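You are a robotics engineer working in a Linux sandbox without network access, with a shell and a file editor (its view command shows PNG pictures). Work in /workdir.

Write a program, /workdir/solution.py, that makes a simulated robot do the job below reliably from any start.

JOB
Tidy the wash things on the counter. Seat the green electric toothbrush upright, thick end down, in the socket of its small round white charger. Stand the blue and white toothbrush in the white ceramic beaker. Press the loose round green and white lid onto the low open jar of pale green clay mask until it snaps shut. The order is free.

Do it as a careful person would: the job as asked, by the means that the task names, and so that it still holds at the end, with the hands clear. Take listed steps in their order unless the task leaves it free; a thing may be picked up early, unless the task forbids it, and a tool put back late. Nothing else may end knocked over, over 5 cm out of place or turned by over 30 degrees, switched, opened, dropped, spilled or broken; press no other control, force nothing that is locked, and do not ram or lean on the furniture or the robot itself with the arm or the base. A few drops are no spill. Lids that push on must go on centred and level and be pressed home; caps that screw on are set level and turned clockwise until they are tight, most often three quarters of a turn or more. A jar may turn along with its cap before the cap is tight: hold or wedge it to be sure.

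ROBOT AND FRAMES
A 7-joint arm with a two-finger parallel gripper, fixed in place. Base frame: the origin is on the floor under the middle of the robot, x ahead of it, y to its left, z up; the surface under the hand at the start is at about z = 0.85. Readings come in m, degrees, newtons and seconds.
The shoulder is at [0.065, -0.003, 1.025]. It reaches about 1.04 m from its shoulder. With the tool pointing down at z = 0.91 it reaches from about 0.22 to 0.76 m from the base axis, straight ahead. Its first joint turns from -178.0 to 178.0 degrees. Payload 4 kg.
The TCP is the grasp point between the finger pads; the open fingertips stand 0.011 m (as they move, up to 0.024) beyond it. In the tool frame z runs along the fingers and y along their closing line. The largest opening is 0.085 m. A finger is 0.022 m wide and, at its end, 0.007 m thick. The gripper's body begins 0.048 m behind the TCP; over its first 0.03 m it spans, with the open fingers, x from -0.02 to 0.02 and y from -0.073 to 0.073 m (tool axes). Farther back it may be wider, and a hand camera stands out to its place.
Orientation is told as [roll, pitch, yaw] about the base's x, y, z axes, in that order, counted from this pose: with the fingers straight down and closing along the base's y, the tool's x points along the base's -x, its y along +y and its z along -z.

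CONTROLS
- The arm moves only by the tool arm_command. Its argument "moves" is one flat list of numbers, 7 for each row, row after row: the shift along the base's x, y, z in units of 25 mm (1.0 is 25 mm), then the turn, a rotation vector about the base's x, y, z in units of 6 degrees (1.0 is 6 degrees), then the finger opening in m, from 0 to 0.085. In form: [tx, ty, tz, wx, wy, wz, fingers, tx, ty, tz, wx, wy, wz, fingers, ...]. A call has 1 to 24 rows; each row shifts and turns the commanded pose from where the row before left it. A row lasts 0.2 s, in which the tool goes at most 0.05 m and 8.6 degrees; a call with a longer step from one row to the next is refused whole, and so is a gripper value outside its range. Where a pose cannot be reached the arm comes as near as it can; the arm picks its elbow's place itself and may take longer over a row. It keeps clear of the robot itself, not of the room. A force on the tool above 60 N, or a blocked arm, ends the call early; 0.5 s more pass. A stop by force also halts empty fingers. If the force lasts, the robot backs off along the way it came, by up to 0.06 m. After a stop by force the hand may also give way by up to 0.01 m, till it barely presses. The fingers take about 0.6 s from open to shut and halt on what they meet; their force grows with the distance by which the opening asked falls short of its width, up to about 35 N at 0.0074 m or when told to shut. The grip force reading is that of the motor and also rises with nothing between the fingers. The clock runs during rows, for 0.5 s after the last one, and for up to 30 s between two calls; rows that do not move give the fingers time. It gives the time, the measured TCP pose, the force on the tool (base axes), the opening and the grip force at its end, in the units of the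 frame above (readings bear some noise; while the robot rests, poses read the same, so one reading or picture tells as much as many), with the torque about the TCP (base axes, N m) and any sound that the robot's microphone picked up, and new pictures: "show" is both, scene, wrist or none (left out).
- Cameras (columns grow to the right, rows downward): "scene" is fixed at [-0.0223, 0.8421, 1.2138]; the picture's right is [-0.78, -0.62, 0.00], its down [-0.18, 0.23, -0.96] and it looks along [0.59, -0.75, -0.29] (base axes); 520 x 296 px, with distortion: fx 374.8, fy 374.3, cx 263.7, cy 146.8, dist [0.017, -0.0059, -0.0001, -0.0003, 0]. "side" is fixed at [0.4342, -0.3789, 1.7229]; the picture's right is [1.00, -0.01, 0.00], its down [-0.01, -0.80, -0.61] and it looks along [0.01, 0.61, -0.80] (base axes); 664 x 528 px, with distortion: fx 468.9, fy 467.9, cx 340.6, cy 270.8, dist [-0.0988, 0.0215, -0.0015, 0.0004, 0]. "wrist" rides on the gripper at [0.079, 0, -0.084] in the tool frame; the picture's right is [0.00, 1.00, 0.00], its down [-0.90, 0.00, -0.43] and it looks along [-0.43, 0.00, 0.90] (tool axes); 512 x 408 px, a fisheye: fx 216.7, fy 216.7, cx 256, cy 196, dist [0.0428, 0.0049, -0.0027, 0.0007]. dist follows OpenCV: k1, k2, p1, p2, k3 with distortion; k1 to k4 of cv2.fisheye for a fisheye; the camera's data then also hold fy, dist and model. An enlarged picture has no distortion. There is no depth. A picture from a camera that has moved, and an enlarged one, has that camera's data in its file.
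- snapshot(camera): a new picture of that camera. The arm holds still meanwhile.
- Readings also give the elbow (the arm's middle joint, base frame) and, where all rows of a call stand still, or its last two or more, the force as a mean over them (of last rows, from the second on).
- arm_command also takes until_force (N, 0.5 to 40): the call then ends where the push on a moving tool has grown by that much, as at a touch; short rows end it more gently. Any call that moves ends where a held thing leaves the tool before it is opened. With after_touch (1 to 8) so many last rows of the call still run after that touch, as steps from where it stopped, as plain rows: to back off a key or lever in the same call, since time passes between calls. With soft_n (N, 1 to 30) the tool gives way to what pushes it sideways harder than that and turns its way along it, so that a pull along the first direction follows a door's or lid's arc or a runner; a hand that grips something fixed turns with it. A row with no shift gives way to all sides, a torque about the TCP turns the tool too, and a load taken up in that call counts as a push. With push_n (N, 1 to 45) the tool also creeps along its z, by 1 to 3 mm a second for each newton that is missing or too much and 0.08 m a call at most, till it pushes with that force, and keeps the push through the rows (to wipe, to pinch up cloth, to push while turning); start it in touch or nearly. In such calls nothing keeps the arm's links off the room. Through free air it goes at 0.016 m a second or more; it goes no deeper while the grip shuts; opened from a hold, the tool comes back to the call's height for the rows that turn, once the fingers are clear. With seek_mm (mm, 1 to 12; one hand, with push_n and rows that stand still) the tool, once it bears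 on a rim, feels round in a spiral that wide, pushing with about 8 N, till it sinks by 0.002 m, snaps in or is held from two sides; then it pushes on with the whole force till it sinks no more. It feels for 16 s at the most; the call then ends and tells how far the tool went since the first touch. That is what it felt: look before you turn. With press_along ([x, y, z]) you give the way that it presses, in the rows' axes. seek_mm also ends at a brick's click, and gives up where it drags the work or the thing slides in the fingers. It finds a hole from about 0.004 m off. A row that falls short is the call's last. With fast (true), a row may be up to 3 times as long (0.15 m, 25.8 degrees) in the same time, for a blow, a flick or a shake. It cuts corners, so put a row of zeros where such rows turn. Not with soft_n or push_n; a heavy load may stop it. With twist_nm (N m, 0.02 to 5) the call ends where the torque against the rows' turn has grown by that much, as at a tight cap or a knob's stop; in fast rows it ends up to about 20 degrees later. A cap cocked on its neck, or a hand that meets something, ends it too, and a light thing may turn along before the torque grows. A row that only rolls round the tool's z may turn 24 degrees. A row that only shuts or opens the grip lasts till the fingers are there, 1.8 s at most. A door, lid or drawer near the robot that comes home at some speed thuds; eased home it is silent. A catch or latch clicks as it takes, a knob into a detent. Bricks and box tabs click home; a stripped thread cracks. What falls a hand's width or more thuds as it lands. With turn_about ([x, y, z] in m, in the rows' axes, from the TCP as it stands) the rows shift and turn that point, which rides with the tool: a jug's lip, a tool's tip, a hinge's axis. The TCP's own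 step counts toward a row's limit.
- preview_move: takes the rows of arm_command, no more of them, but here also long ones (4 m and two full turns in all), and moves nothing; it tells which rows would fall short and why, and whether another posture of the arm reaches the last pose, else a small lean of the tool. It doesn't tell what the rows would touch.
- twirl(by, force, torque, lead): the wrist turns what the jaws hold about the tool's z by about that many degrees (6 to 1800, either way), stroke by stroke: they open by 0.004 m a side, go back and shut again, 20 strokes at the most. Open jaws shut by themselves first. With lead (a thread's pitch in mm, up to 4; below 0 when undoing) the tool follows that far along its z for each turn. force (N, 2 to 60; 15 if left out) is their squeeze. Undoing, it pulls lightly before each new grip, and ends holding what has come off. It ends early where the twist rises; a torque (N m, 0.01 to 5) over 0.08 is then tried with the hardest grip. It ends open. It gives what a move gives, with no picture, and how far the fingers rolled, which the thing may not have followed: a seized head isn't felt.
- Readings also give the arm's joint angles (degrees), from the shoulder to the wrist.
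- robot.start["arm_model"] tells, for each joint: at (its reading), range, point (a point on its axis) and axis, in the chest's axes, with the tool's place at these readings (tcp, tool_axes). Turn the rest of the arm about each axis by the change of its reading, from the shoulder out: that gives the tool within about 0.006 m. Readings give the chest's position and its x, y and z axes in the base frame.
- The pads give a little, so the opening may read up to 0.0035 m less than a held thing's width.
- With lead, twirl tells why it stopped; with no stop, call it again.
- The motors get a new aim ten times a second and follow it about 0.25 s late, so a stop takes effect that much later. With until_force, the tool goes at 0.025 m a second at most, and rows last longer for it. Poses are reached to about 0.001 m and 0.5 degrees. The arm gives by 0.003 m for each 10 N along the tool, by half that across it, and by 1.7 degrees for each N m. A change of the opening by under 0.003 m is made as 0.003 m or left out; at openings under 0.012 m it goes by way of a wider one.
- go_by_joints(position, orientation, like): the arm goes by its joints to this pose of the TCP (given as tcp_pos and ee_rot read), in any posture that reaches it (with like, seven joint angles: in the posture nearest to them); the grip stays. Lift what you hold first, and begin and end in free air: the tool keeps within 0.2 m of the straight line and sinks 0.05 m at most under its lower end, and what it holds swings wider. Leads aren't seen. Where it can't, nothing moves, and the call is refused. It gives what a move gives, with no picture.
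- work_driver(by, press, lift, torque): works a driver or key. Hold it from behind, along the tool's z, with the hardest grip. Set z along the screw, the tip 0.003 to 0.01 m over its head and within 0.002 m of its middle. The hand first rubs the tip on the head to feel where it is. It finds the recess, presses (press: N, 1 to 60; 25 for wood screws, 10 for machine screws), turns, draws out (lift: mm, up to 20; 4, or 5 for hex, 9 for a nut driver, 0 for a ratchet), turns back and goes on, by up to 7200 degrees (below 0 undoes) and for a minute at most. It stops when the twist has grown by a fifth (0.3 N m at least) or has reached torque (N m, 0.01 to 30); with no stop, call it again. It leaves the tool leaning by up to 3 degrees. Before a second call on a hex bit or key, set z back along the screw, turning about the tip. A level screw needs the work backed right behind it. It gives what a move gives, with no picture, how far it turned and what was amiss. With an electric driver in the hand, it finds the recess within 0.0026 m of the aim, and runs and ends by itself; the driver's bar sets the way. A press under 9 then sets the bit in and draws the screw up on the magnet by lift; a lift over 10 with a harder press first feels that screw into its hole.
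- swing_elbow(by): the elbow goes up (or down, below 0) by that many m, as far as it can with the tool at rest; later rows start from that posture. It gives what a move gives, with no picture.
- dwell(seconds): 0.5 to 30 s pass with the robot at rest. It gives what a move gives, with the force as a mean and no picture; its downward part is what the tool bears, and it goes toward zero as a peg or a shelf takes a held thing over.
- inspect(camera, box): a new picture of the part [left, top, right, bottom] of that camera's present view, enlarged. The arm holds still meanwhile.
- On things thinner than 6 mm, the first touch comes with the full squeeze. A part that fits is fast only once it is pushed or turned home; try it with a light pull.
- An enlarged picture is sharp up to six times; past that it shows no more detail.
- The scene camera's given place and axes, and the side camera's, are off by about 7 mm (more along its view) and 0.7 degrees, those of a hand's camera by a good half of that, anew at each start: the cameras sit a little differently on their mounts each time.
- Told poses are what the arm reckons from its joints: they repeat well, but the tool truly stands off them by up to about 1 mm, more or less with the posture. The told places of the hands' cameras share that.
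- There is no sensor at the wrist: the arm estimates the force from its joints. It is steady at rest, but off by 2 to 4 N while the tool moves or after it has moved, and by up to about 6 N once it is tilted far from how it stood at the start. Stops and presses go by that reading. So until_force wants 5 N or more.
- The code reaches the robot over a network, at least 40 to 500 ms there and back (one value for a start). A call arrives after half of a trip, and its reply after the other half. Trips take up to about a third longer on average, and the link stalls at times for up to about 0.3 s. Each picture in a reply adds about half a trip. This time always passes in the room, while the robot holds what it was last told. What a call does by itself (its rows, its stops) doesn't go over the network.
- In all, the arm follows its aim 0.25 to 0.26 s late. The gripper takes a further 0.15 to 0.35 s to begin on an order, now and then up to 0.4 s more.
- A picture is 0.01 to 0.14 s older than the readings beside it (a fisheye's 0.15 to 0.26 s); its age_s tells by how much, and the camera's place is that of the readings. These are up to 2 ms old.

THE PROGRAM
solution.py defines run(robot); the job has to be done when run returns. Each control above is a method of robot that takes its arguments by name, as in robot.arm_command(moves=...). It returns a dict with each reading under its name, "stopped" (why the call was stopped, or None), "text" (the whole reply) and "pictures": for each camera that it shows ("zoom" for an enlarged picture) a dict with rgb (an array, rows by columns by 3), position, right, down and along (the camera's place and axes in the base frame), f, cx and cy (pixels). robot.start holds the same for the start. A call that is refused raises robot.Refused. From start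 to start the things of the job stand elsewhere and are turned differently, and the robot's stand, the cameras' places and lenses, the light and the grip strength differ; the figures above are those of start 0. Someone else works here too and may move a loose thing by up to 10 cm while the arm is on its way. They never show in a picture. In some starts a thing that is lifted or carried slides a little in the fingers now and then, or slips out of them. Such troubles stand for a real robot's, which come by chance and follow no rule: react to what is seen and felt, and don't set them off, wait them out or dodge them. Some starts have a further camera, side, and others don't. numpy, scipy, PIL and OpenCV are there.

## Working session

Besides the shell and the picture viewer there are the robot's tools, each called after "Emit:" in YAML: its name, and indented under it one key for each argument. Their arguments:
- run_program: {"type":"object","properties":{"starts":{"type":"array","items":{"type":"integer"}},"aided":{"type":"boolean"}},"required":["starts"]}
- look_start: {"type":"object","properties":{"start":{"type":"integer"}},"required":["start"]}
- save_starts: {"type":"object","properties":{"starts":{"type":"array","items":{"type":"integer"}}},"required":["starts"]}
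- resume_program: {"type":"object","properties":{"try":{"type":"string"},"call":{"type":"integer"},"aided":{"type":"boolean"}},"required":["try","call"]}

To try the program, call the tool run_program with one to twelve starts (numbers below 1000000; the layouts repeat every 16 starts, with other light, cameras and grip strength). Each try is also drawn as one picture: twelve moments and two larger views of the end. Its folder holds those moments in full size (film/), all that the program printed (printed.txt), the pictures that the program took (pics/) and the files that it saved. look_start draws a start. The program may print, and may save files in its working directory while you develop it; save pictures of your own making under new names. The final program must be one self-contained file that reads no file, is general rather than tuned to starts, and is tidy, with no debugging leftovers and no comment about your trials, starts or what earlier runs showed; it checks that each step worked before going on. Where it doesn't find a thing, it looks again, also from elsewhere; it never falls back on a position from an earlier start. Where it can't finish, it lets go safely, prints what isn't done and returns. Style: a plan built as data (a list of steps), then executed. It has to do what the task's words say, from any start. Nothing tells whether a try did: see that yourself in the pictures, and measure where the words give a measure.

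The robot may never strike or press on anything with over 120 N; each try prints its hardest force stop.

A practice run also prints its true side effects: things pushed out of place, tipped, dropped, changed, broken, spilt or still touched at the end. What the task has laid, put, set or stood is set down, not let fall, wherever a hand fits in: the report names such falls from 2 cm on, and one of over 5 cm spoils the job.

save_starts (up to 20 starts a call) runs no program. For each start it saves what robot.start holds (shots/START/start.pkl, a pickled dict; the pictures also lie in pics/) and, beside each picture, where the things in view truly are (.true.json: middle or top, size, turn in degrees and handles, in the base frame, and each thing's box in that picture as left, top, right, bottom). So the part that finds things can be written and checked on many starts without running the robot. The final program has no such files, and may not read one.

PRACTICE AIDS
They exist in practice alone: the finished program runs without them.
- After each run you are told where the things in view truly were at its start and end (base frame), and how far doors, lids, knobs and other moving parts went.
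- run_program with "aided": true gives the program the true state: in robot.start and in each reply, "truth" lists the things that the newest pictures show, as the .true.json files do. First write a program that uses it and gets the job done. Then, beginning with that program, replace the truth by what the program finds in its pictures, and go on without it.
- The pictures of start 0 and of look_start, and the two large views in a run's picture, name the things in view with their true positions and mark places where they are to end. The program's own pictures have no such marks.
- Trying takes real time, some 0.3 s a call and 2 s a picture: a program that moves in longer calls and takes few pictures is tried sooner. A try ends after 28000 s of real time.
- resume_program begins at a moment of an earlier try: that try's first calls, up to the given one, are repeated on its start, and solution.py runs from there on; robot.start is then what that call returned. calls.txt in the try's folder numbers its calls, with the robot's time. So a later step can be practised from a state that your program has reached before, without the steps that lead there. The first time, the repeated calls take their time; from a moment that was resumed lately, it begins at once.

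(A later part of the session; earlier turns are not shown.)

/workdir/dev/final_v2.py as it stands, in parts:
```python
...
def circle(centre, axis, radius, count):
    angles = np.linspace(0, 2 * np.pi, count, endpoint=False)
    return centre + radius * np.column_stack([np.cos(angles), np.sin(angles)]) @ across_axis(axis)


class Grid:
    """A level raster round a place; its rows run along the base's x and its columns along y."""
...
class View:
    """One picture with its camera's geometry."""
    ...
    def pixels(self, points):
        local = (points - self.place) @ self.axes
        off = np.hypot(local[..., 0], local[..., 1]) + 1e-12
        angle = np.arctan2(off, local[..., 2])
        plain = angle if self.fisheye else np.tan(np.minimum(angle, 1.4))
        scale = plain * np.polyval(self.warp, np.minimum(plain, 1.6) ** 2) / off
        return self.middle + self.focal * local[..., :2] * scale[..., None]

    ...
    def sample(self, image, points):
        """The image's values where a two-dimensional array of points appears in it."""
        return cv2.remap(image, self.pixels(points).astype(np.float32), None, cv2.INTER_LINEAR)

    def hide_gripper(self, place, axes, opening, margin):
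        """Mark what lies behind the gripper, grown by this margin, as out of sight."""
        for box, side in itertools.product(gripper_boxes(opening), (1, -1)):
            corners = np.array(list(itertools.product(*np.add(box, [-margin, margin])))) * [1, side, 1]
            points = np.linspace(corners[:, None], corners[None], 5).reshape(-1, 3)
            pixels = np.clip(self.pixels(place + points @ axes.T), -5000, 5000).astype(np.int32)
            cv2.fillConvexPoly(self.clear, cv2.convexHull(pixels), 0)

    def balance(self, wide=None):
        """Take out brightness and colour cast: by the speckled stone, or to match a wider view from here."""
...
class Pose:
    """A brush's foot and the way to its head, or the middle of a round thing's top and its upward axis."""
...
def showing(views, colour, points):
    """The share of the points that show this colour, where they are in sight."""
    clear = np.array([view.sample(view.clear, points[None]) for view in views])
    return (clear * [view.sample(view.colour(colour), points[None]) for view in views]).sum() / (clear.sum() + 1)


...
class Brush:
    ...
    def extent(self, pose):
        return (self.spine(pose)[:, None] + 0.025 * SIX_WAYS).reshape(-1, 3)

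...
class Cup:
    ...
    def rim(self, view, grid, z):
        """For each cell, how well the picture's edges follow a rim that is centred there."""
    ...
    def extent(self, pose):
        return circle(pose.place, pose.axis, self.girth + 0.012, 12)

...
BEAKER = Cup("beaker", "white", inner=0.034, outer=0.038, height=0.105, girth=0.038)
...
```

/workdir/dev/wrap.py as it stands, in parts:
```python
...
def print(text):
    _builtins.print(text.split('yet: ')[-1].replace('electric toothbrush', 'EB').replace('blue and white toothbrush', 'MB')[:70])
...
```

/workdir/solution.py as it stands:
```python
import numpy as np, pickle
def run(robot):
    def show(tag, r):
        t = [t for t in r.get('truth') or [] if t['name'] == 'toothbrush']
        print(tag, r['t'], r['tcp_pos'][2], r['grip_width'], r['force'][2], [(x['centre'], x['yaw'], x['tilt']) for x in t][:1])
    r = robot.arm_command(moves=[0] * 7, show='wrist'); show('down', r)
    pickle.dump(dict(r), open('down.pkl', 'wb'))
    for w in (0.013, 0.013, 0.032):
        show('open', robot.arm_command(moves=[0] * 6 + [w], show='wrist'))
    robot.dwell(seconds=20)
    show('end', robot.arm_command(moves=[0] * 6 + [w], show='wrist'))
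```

```bash
cd /workdir; cp dev/final_v2.py solution.py; python3 -B - <<'EOF'
import pickle, numpy as np, cv2, solution as S
from scipy.spatial.transform import Rotation
r = pickle.load(open('runs/020_start75/down.pkl', 'rb'))
v = S.View(r['pictures']['wrist'])
axes = Rotation.from_euler('xyz', r['ee_rot'], degrees=True).as_matrix() @ S.TOOL_DOWN
v.hide_gripper(np.array(r['tcp_pos']), axes, r['grip_width'], 0.004); v.balance()
for dx, dy in ((0,0),(0.03,0),(-0.03,0),(0,0.03),(0,-0.03),(0.02,0.02)):
    g = S.Pose(np.array([0.717+dx, 0.046+dy, 0.9555]), S.UP)
    grid = S.Grid(g.place, S.BEAKER.outer + 0.010, 0.0004)
    score = S.BEAKER.rim(v, grid, g.place[2]) * (np.linalg.norm(grid.xy - g.place[:2], axis=2) < 0.008)
    print(dx, dy, 'clear', v.sample(v.clear, S.BEAKER.extent(g)[None]).mean().round(2), 'rim', score.max().round(2), 'white', S.showing([v], 'white', S.circle(g.place, S.UP, 0.034, 36)).round(2))
im = r['pictures']['wrist']['rgb'].copy()
for p in v.pixels(S.circle(np.array([0.717, 0.046, 0.9555]), S.UP, 0.036, 24)): cv2.circle(im, tuple(p.astype(int)), 1, (255,0,0), -1)
cv2.imwrite('dev/down.png', im[..., ::-1])
EOF
```

```text
0 0 clear 1.0 rim 0.28 white 0.76
0.03 0 clear 1.0 rim 0.1 white 0.36
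-0.03 0 clear 1.0 rim 0.08 white 0.4
0 0.03 clear 1.0 rim 0.07 white 0.37
0 -0.03 clear 1.0 rim 0.11 white 0.64
0.02 0.02 clear 1.0 rim 0.07 white 0.39
```

View /workdir/dev/down.png

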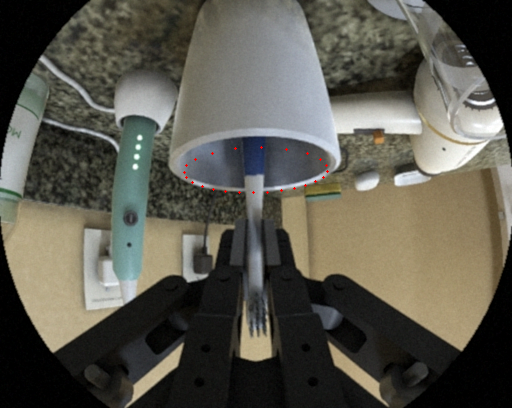

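```bash
cd /workdir; for d in 014_start50 014_start59 013_start36; do t=$(awk '/STEP stand_in_beaker/{f=1} f&&/until_force/{print; f=0}' runs/$d/trace.txt | tail -1 | sed 's/.* t: \([0-9.]*\).*/\1/'); echo $d $(grep " $t s" runs/$d/calls.txt); done; cat > solution.py <<'EOF'
def run(robot):
    for w in (0.0125, 0.032, 0.032):
        r = robot.arm_command(moves=([0] * 6 + [w]) * 2, show='wrist')
        print(r['grip_width'], [x['tilt'] for x in r['truth'] if x['name'] == 'toothbrush'][:1])
EOF
```

```text
014_start50 85 120.4 s arm_command
014_start59 148 254.4 s arm_command
013_start36 84 122.3 s arm_command
```

Emit:
resume_program:
  try: "014_start50"
  call: 85
  aided: true

```text
start 50: the program ran to its end; ended at 124 s after 3 calls; force stops 0; side effects: none; picture: runs/021_start50/film.png
truly, at the start (base frame, m): electric toothbrush middle [0.351, 0.013, 0.864], turned -174.0 degrees; charging cup top [0.803, 0.016, 0.863], turned 96.0 degrees; toothbrush middle [0.428, -0.329, 0.858], turned 32.0 degrees; brush mug top [0.791, -0.323, 0.857], turned 22.0 degrees; clay mask jar middle [0.36, -0.471, 0.875], turned -3.0 degrees; tumbler middle [0.555, -0.111, 0.903], turned 96.0 degrees; lid middle [0.67, -0.34, 0.938], turned -80.0 degrees; coaster middle [0.555, -0.111, 0.852], turned 96.0 degrees; toothbrush key middle [0.352, 0.006, 0.878], slid to -0.0 (shut 0.0, open 0.002); lid middle [0.675, -0.39, 0.938], turned -89.0 degrees; lid middle [0.596, -0.499, 0.932], turned -74.0 degrees; guest tray middle [0.636, -0.303, 0.861], turned 96.0 degrees; small conditioner bottle middle [0.67, -0.34, 0.899], turned -80.0 degrees; tumbler middle [0.574, -0.008, 0.903], turned 96.0 degrees; small shampoo bottle middle [0.675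, -0.39, 0.899], turned -89.0 degrees; small shower gel bottle middle [0.596, -0.499, 0.893], turned -74.0 degrees
truly, at the end (base frame, m): electric toothbrush middle [0.801, 0.015, 0.978], turned 111.0 degrees; charging cup top [0.803, 0.016, 0.863], turned 96.0 degrees; toothbrush middle [0.806, -0.324, 0.941], turned -4.0 degrees; brush mug top [0.791, -0.323, 0.857], turned 22.0 degrees; clay mask jar middle [0.36, -0.471, 0.875], turned -3.0 degrees; toothbrush beaker middle [0.791, -0.323, 0.903], turned 22.0 degrees; lid middle [0.67, -0.34, 0.938], turned -80.0 degrees; lid middle [0.675, -0.39, 0.938], turned -89.0 degrees; small conditioner bottle middle [0.67, -0.34, 0.899], turned -80.0 degrees; small shampoo bottle middle [0.675, -0.39, 0.899], turned -89.0 degrees; toothpaste tube middle [0.897, -0.205, 0.932], turned -89.0 degrees; sealed tissue box middle [0.922, -0.444, 0.885], turned -84.0 degrees; guest tray middle [0.636, -0.303, 0.861], turned 96.0 degrees; nail brush middle [0.726, -0.495, 0.867], turned 171.0 degrees; lid middle [0.895, -0.095, 1.051], turned -84.0 degrees; mouthwash bottle middle [0.895, -0.095, 0.956], turned -84.0 degrees
truly, parts that move: toothbrush key slides from 0 (shut) to 2 (open) mm: -0 at the start, -0 to -0 on the way, -0 at the end; hair dryer switch slides from 0 (shut) to 16 (open) mm: 0 at the start, 0 to 0 on the way, 0 at the end; top left drawer slides from 0 (shut) to 420 (open) mm: 0 at the start, 0 to 0 on the way, 0 at the end; left cupboard door turns from 0 (shut) to 100 (open) degrees: 0 at the start, 0 to 0 on the way, 0 at the end
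0.0129 [59]
0.0317 [59]
0.0317 [59]
```

Emit:
resume_program:
  try: "014_start59"
  call: 148
  aided: true

```text
start 59: the program ran to its end; ended at 260 s after 3 calls; force stops 0; side effects: none; picture: runs/022_start59/film.png
truly, at the start (base frame, m): electric toothbrush middle [0.377, 0.05, 0.864], turned -174.0 degrees; charging cup top [0.83, 0.051, 0.863], turned 96.0 degrees; toothbrush middle [0.516, -0.433, 0.858], turned -91.0 degrees; brush mug top [0.717, 0.046, 0.857], turned 62.0 degrees; clay mask jar middle [0.383, -0.393, 0.875], turned -136.0 degrees; tumbler middle [0.581, -0.075, 0.903], turned 96.0 degrees; lid middle [0.695, -0.304, 0.938], turned -80.0 degrees; coaster middle [0.581, -0.075, 0.852], turned 96.0 degrees; lid middle [0.62, -0.463, 0.932], turned -74.0 degrees; toothbrush key middle [0.378, 0.043, 0.878], slid to -0.0 (shut 0.0, open 0.002); lid middle [0.7, -0.354, 0.938], turned -89.0 degrees; guest tray middle [0.661, -0.268, 0.861], turned 96.0 degrees; small conditioner bottle middle [0.695, -0.304, 0.899], turned -80.0 degrees; lid middle [0.455, -0.519, 0.855], turned 96.0 degrees; small shower gel bottle middle [0.62, -0.463, 0.893], turned -74.0 degrees; small shampoo bottle middle [0.7, -0.354, 0.899], turned -89.0 degrees
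truly, at the end (base frame, m): electric toothbrush middle [0.83, 0.051, 0.978], turned -4.0 degrees; charging cup top [0.83, 0.051, 0.863], turned 96.0 degrees; toothbrush middle [0.732, 0.041, 0.941], turned -18.0 degrees; brush mug top [0.717, 0.046, 0.857], turned 62.0 degrees; clay mask jar middle [0.383, -0.393, 0.875], turned -136.0 degrees; toothbrush beaker middle [0.717, 0.046, 0.903], turned 62.0 degrees; toothbrush key middle [0.831, 0.065, 0.971], slid to -0.0 (shut 0.0, open 0.002); hair dryer switch middle [0.647, 0.151, 0.904], slid to 0.0 (shut 0.0, open 0.016); tumbler middle [0.601, 0.028, 0.903], turned 96.0 degrees; toothbrush charger middle [0.83, 0.051, 0.87], turned 96.0 degrees; coaster middle [0.601, 0.028, 0.852], turned 96.0 degrees; tumbler middle [0.581, -0.075, 0.903], turned 96.0 degrees; hair dryer middle [0.631, 0.203, 0.888], turned 96.0 degrees; lid middle [0.921, -0.06, 1.051], turned -84.0 degrees; mouthwash bottle middle [0.921, -0.06, 0.956], turned -84.0 degrees; coaster middle [0.581, -0.075, 0.852], turned 96.0 degrees
truly, parts that move: toothbrush key slides from 0 (shut) to 2 (open) mm: -0 at the start, -0 to -0 on the way, -0 at the end; hair dryer switch slides from 0 (shut) to 16 (open) mm: 0 at the start, 0 to 0 on the way, 0 at the end; top left drawer slides from 0 (shut) to 420 (open) mm: 0 at the start, 0 to 0 on the way, 0 at the end
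0.0124 [59]
0.0316 [59]
0.0316 [59]
```

Emit:
resume_program:
  try: "013_start36"
  call: 84
  aided: true

```text
start 36: the program ran to its end; ended at 127 s after 3 calls; force stops 0; side effects: none; picture: runs/023_start36/film.png
truly, at the start (base frame, m): electric toothbrush middle [0.321, 0.266, 0.864], turned -141.0 degrees; charging cup top [0.698, 0.516, 0.863], turned 129.0 degrees; toothbrush middle [0.641, 0.086, 0.858], turned 133.0 degrees; brush mug top [0.809, 0.303, 0.857], turned -71.0 degrees; clay mask jar middle [0.591, -0.037, 0.875], turned -83.0 degrees; tumbler middle [0.559, 0.274, 0.903], turned 129.0 degrees; toothbrush key middle [0.325, 0.261, 0.878], slid to -0.0 (shut 0.0, open 0.002); coaster middle [0.559, 0.274, 0.852], turned 129.0 degrees; lid middle [0.78, 0.144, 0.938], turned -47.0 degrees; tumbler middle [0.519, 0.371, 0.903], turned 129.0 degrees; guest tray middle [0.731, 0.157, 0.861], turned 129.0 degrees; small conditioner bottle middle [0.78, 0.144, 0.899], turned -47.0 degrees; coaster middle [0.519, 0.371, 0.852], turned 129.0 degrees; lid middle [0.811, 0.106, 0.938], turned -56.0 degrees; lid middle [0.805, -0.029, 0.932], turned -41.0 degrees; small shampoo bottle middle [0.811, 0.106, 0.899], turned -56.0 degrees
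truly, at the end (base frame, m): electric toothbrush middle [0.696, 0.515, 0.978], turned 147.0 degrees; charging cup top [0.698, 0.516, 0.863], turned 129.0 degrees; toothbrush middle [0.822, 0.311, 0.941], turned 36.0 degrees; brush mug top [0.809, 0.303, 0.857], turned -71.0 degrees; clay mask jar middle [0.591, -0.037, 0.875], turned -83.0 degrees; toothbrush beaker middle [0.809, 0.303, 0.903], turned -71.0 degrees; toothpaste tube middle [0.897, 0.381, 0.932], turned -56.0 degrees; lid middle [0.836, 0.473, 1.051], turned -51.0 degrees; mouthwash bottle middle [0.836, 0.473, 0.956], turned -51.0 degrees; lid middle [0.78, 0.144, 0.938], turned -47.0 degrees; small conditioner bottle middle [0.78, 0.144, 0.899], turned -47.0 degrees; charger cord middle [0.846, 0.466, 0.865]; lid middle [0.811, 0.106, 0.938], turned -56.0 degrees; guest tray middle [0.731, 0.157, 0.861], turned 129.0 degrees; small shampoo bottle middle [0.811, 0.106, 0.899], turned -56.0 degrees; toothbrush key middle [0.688, 0.503, 0.971], slid to -0.0 (shut 0.0, open 0.002)
truly, parts that move: toothbrush key slides from 0 (shut) to 2 (open) mm: -0 at the start, -0 to -0 on the way, -0 at the end; hair dryer switch slides from 0 (shut) to 16 (open) mm: 0 at the start, 0 to 0 on the way, 0 at the end; top left drawer slides from 0 (shut) to 420 (open) mm: 0 at the start, 0 to 0 on the way, 0 at the end; left cupboard door turns from 0 (shut) to 100 (open) degrees: 0 at the start, 0 to 0 on the way, 0 at the end
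0.0126 [59]
0.0326 [59]
0.0326 [59]
```

```bash
cd /workdir/dev && cp final_v2.py ../solution.py && cat build.sh && wc -l src/*.py && cat src/g_steps.py
```

```text
#!/bin/bash
cd /workdir
python3 - <<'PY'
import glob
parts = [open(p).read().strip('\n') for p in sorted(glob.glob('/workdir/dev/src/*.py'))]
open('/workdir/dev/sol.py', 'w').write('\n\n\n'.join(parts) + '\n')
PY
if [ "$1" = final ]; then grep -v '# DEV$' dev/sol.py > solution.py; elif [ -n "$1" ]; then cat dev/sol.py "$@" > solution.py; fi
  150 src/a_head.py
  176 src/b_arm.py
  135 src/c_view.py
   48 src/d_calib.py
  393 src/e_things.py
  339 src/f_job.py
  278 src/g_steps.py
 1519 total
# ------------------------------------------------------------------------------------------------------------ the steps

SOCKET_DEPTH, BEAKER_DEPTH = 0.027, 0.099
BRUSH_LEAN = 8      # in the beaker; steep enough that its foot does not slide
LID_SHUT_HEIGHT = 0.053


def locate(job, *things):
    """Survey the counter, again and from elsewhere if need be, till all these things are known."""
    for thing in things:
        if thing not in job.poses and thing in job.lost_at:
            job.search(thing)
    for tour in TOURS:
        if any(thing not in job.poses for thing in things):
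            job.survey(tour)
    for thing in things:
        if thing not in job.poses:
            raise Impasse(f"the {thing.name} is nowhere to be seen")


def ways_to_grip(job, thing):
    grip, pose = GRIPS[thing], job.poses[thing]
    for choice, drawback in grip.choices(pose):
        place, axes = grip.tool_pose(pose, choice, job.counter)
        if axes[2, 2] < -0.4 and job.arm.can_reach(place, axes):
            drawback += grip.askew * abs(angle_between(axes[:, 1], UP) - 90)
            drawback += 0 if grip.serves(job, pose, choice) else MAKESHIFT
            drawback += sum(0.02 * (failed[0] == choice[0]) + 0.01 * (failed[1:] == choice[1:])
                            for failed in job.failed_grips[thing])
            poses = [job.above(place, axes, 0.10), job.above(place, axes, 0.035), (place, axes)]
            yield Approach(poses, drawback, choice)


def pick_up(job, thing):
    arm, grip = job.arm, GRIPS[thing]
    arm.grip(grip.opening)
    choice = job.travel(ways_to_grip(job, thing), but=[thing]).choice
    job.failed_grips[thing].append(choice)      # till it proves good
    for height in (0.035, 0.02):
        job.sight(thing)
        place, axes = grip.tool_pose(job.poses[thing], choice, job.counter)
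        arm.line(*job.above(place, axes, height))
    if arm.feel(place - UP * grip.probe - arm.place):
        note("touched", arm.place[2] - place[2])  # DEV
        if arm.place[2] > place[2] + 0.012:
            raise job.lose(thing, "cannot be got between the fingers")
        place = at_height(place, arm.place[2] + 0.0012)
    if grip.probe or arm.place[2] < place[2] - 0.001:
        arm.line(place, axes)
    arm.grip(0.0)
    if not grip.widths[0] < arm.width < grip.widths[1]:
        arm.grip(grip.opening)
        raise job.lose(thing, "is not between the fingers")
    job.failed_grips[thing].clear()
    lay = job.poses.pop(thing)
    job.held, job.in_hand = thing, lay.into(arm.place, arm.axes)
    note("grasped", job.in_hand)  # DEV
    arm.line(*job.above(arm.place, arm.axes, 0.035), speed=0.1, exact=False)
    if not grip.serves(job, lay, choice):
        raise Setback(f"the {thing.name} has to be laid down and gripped anew")
    job.check_hold()


def upright_axes(job, yaw, lean):
    """The axis of the held brush, leaning away from the hand, and the tool's axes that go with it."""
    axis = turn(heading(yaw + 90) * lean) @ UP
    return axis, job.holding_at(Pose(np.zeros(3), axis), tool_axes(yaw, -45))[1]


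def reach_drawback(job, yaw, pose):
    """Reaching in squarely from the counter's front, with little rolling of the wrist, is best."""
    return 6e-5 * abs(wrap(yaw - job.inward)) + 1e-5 * abs(job.arm.posture(*pose)[2] - job.arm.roll)


def reach_yaws(place):
    """Straight outward the wrist is at its end stop, so the hand comes in from one side or the other."""
    return [bearing(place) + side * angle for side in (1, -1) for angle in (20, 30, 40, 50, 60)]


def carry_to_charger(job):
    rim, approaches = job.poses[CHARGER].place, []
    for yaw in reach_yaws(rim):
        axis, axes = upright_axes(job, yaw, 0)
        feet = (rim + UP * 0.085 - 0.03 * heading(yaw), rim + UP * 0.035, rim - UP * SOCKET_DEPTH)
        poses = [job.holding_at(Pose(foot, axis), axes) for foot in feet]
        approaches.append(Approach(poses, reach_drawback(job, yaw, poses[0])))
    job.travel(approaches, but=[CHARGER])
    job.sight(CHARGER)


def seat_in_charger(job):
    arm = job.arm
    for nudge in (0.0, 0.0, 0.003, -0.003):
        for height in (0.035, 0.008):
            job.check_hold()
            aim = job.poses[CHARGER].place + nudge * heading(bearing(arm.axes[:, 2]))
            arm.line(*job.holding_at(Pose(aim + UP * height, UP)), speed=0.08)
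            if height > 0.02:
                job.sight(CHARGER)
        touched = arm.feel(-UP * (SOCKET_DEPTH + 0.03))
        note("seated at", job.held_pose())  # DEV
        if touched and abs(job.held_pose().place[2] - aim[2] + SOCKET_DEPTH) < 0.007:
            job.let_go(0.025)
            return
        arm.line(arm.place + UP * (aim[2] + 0.03 - job.held_pose().place[2]), speed=0.08)
    raise Setback("the electric toothbrush does not go into the socket")


def beaker_path(job, rim, yaw):
    """Tool poses with the brush's foot over the beaker and on its floor, where it all but leans on the far rim."""
    axis, axes = upright_axes(job, yaw, BRUSH_LEAN)
    foot = rim + heading(yaw) * (BEAKER.inner - 0.010 - BEAKER_DEPTH * np.tan(np.radians(BRUSH_LEAN)))
    return [job.holding_at(Pose(foot + UP * height, axis), axes) for height in (0.025, -BEAKER_DEPTH)]


def carry_to_beaker(job):
    rim, approaches = job.poses[BEAKER].place, []
    for yaw in reach_yaws(rim):
        over, down = beaker_path(job, rim, yaw)
        lookout = over[0] - 0.06 * heading(yaw) + UP * 0.01, over[1]
        approaches.append(Approach([lookout, over, down], reach_drawback(job, yaw, lookout)))
    job.travel(approaches, but=[BEAKER])
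    job.sight(BEAKER)


def stand_in_beaker(job):
    arm = job.arm
    job.check_hold()
    over, down = beaker_path(job, job.poses[BEAKER].place, bearing(-arm.axes[:, 0]))
    arm.line(*over, speed=0.08)
    arm.feel(down[0] - arm.place, step=0.005)
    if arm.place[2] > down[0][2] + 0.015:
        raise Setback("the toothbrush does not reach the beaker's floor")
    job.let_go(0.025)


def draw_back(job):
    """Take the open fingers off a standing brush, along their own length."""
    arm = job.arm
    arm.line(arm.place - 0.07 * arm.axes[:, 2], speed=0.08)
    arm.opening = WIDE
    arm.line(arm.place - 0.03 * arm.axes[:, 2] + UP * 0.06)


def check_charger(job):
    seated = Pose(job.poses[CHARGER].place - UP * SOCKET_DEPTH, UP)
    view = job.close_up(job.photo(), ELECTRIC.extent(seated))
    pose = fit_pose(ELECTRIC, [view], seated, lambda pose: (pose.place - seated.place) / [0.001, 0.001, 0.0002])
    note("standing", pose)  # DEV
    if not (pose and pose.is_near(seated, 0.012, 15)):
        raise job.lose(ELECTRIC, "is not seen upright in the charger")
    job.poses[ELECTRIC] = pose


def check_beaker(job):
    rim = job.poses[BEAKER].place
    grid = Grid(rim, BEAKER.inner, 0.001)
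    view = job.photo()
    blue = view.sample(view.colour("blue"), grid.points(rim[2])) > 0.5
    area = blue[np.linalg.norm(grid.xy - rim[:2], axis=2) < BEAKER.inner].sum() * grid.step ** 2
    note("blue area mm2", area * 1e6)  # DEV
    if area < 0.008 ** 2:
        raise job.lose(MANUAL, "is not seen in the beaker")


def carry_to_jar(job):
    rim, approaches = job.poses[JAR].place, []
    for yaw in range(30, 331, 15):
        place, axes = job.holding_at(Pose(rim + UP * LID.height, UP), tool_axes(bearing(rim) + yaw, 0))
        lookout = job.above(place - 0.07 * heading(bearing(axes[:, 0])), axes, 0.025)
        drawback = (3e-5 * abs(yaw - 180 - job.arm.roll) + 0.03 * apart(lookout[0], job.arm.place)
                    + 0.3 * max(0.1 - job.depth(lookout[0]), 0))
        approaches.append(Approach([lookout, job.above(place, axes, 0.01), (place, axes)], drawback))
    job.travel(approaches, but=[JAR])
    job.sight(JAR)


def shut_lid(job):
    return Pose(at_height(job.poses[JAR].place, job.counter + LID_SHUT_HEIGHT), UP)


def set_lid_on(job):
    """Lower the lid onto the jar, and let go only once it is seen to sit there level."""
    arm = job.arm
    for slack in (0.002, 0.003, 0.004):
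        for height in (0.020, 0.008):
            job.check_hold()
            arm.line(*job.holding_at(Pose(shut_lid(job).at(height), UP)), speed=0.08)
        arm.sounds.clear()
        touched = arm.feel(-UP * 0.020, step=0.0015)
        job.check_hold()
        note("lid on at", job.held_pose(), shut_lid(job).place)  # DEV
        if arm.has_heard("snap") or touched and job.held_pose().is_near(shut_lid(job), slack, 1500 * slack):
            job.let_go(0.02)
            arm.line(*job.above(arm.place, arm.axes, 0.035), speed=0.08)
            return
        arm.line(*job.above(arm.place, arm.axes, 0.03), speed=0.08, exact=False)
        carry_to_jar(job)
    raise Setback("the lid does not settle on the jar")


def check_lid(job):
    shut = shut_lid(job)
    pose = fit_pose(LID, [job.close_up(job.photo(), LID.extent(shut))], shut, lambda pose: pose.axis[:2] / 0.3)
    note("lid on jar", pose, shut.place)  # DEV
    if not (pose and pose.is_near(shut, 0.006, 8)):
        raise job.lose(LID, "does not lie squarely on the jar")
    job.poses[LID] = pose


def press_lid(job):
    """Press on its middle with the shut fingers, as upright as the arm's reach allows."""
    arm = job.arm
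    arm.grip(0.0)
    for share in np.linspace(1, 0, 6):
        axes = turn(share * turn_onto(arm.axes[:, 2], -UP)) @ arm.axes
        place = job.poses[LID].place + UP * 0.005 - fingertip(0) * axes[:, 2]
        if arm.can_reach(place + UP * 0.02, axes):
            break
    arm.line(place, axes, speed=0.08)
    arm.feel(-UP * 0.015, step=0.0015)
    for force in (20, 32, 45):
        arm.push(force)
        if arm.has_heard("snap"):
            break
    arm.ease_off()
    arm.opening = WIDE
    arm.line(*job.above(arm.place, arm.axes, 0.02))
    if not arm.has_heard("snap"):
        raise Setback("the lid has not snapped shut")


# ------------------------------------------------------------------------------------------------------------- the plan

PLAN = [
    ("seat the electric toothbrush in its charger", [
        (locate, ELECTRIC, CHARGER), (pick_up, ELECTRIC), (carry_to_charger,), (seat_in_charger,), (draw_back,),
        (check_charger,)]),
    ("stand the toothbrush in the beaker", [
        (locate, MANUAL, BEAKER), (pick_up, MANUAL), (carry_to_beaker,), (stand_in_beaker,), (draw_back,),
        (check_beaker,)]),
    ("press the lid onto the jar", [
        (locate, LID, JAR), (pick_up, LID), (carry_to_jar,), (set_lid_on,), (check_lid,), (press_lid,),
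        (check_lid,)]),
]
ATTEMPTS = 10


def clear_hand(job):
    for _ in range(3):
        try:
            return job.recover()
        except (Setback, job.robot.Refused) as setback:
            print(f"Could not clear the hand yet: {setback}.")
            note("RECOVER FAILED", setback)  # DEV


def do_chore(job, chore, steps):
    for _ in range(ATTEMPTS):
        try:
            for step, *arguments in steps:
                note("STEP", step.__name__)  # DEV
                step(job, *arguments)
            return True
        except (Setback, job.robot.Refused) as setback:
            print(f"Could not {chore} yet: {setback}.")
            note("SETBACK", setback)  # DEV
            clear_hand(job)
            if isinstance(setback, Impasse):
                break
    return False


def run(robot):
    job = Job(robot)
    undone = [chore for chore, steps in PLAN if not do_chore(job, chore, steps)]
    clear_hand(job)
    print("Not done: " + "; ".join(undone) if undone else "All done.")
```

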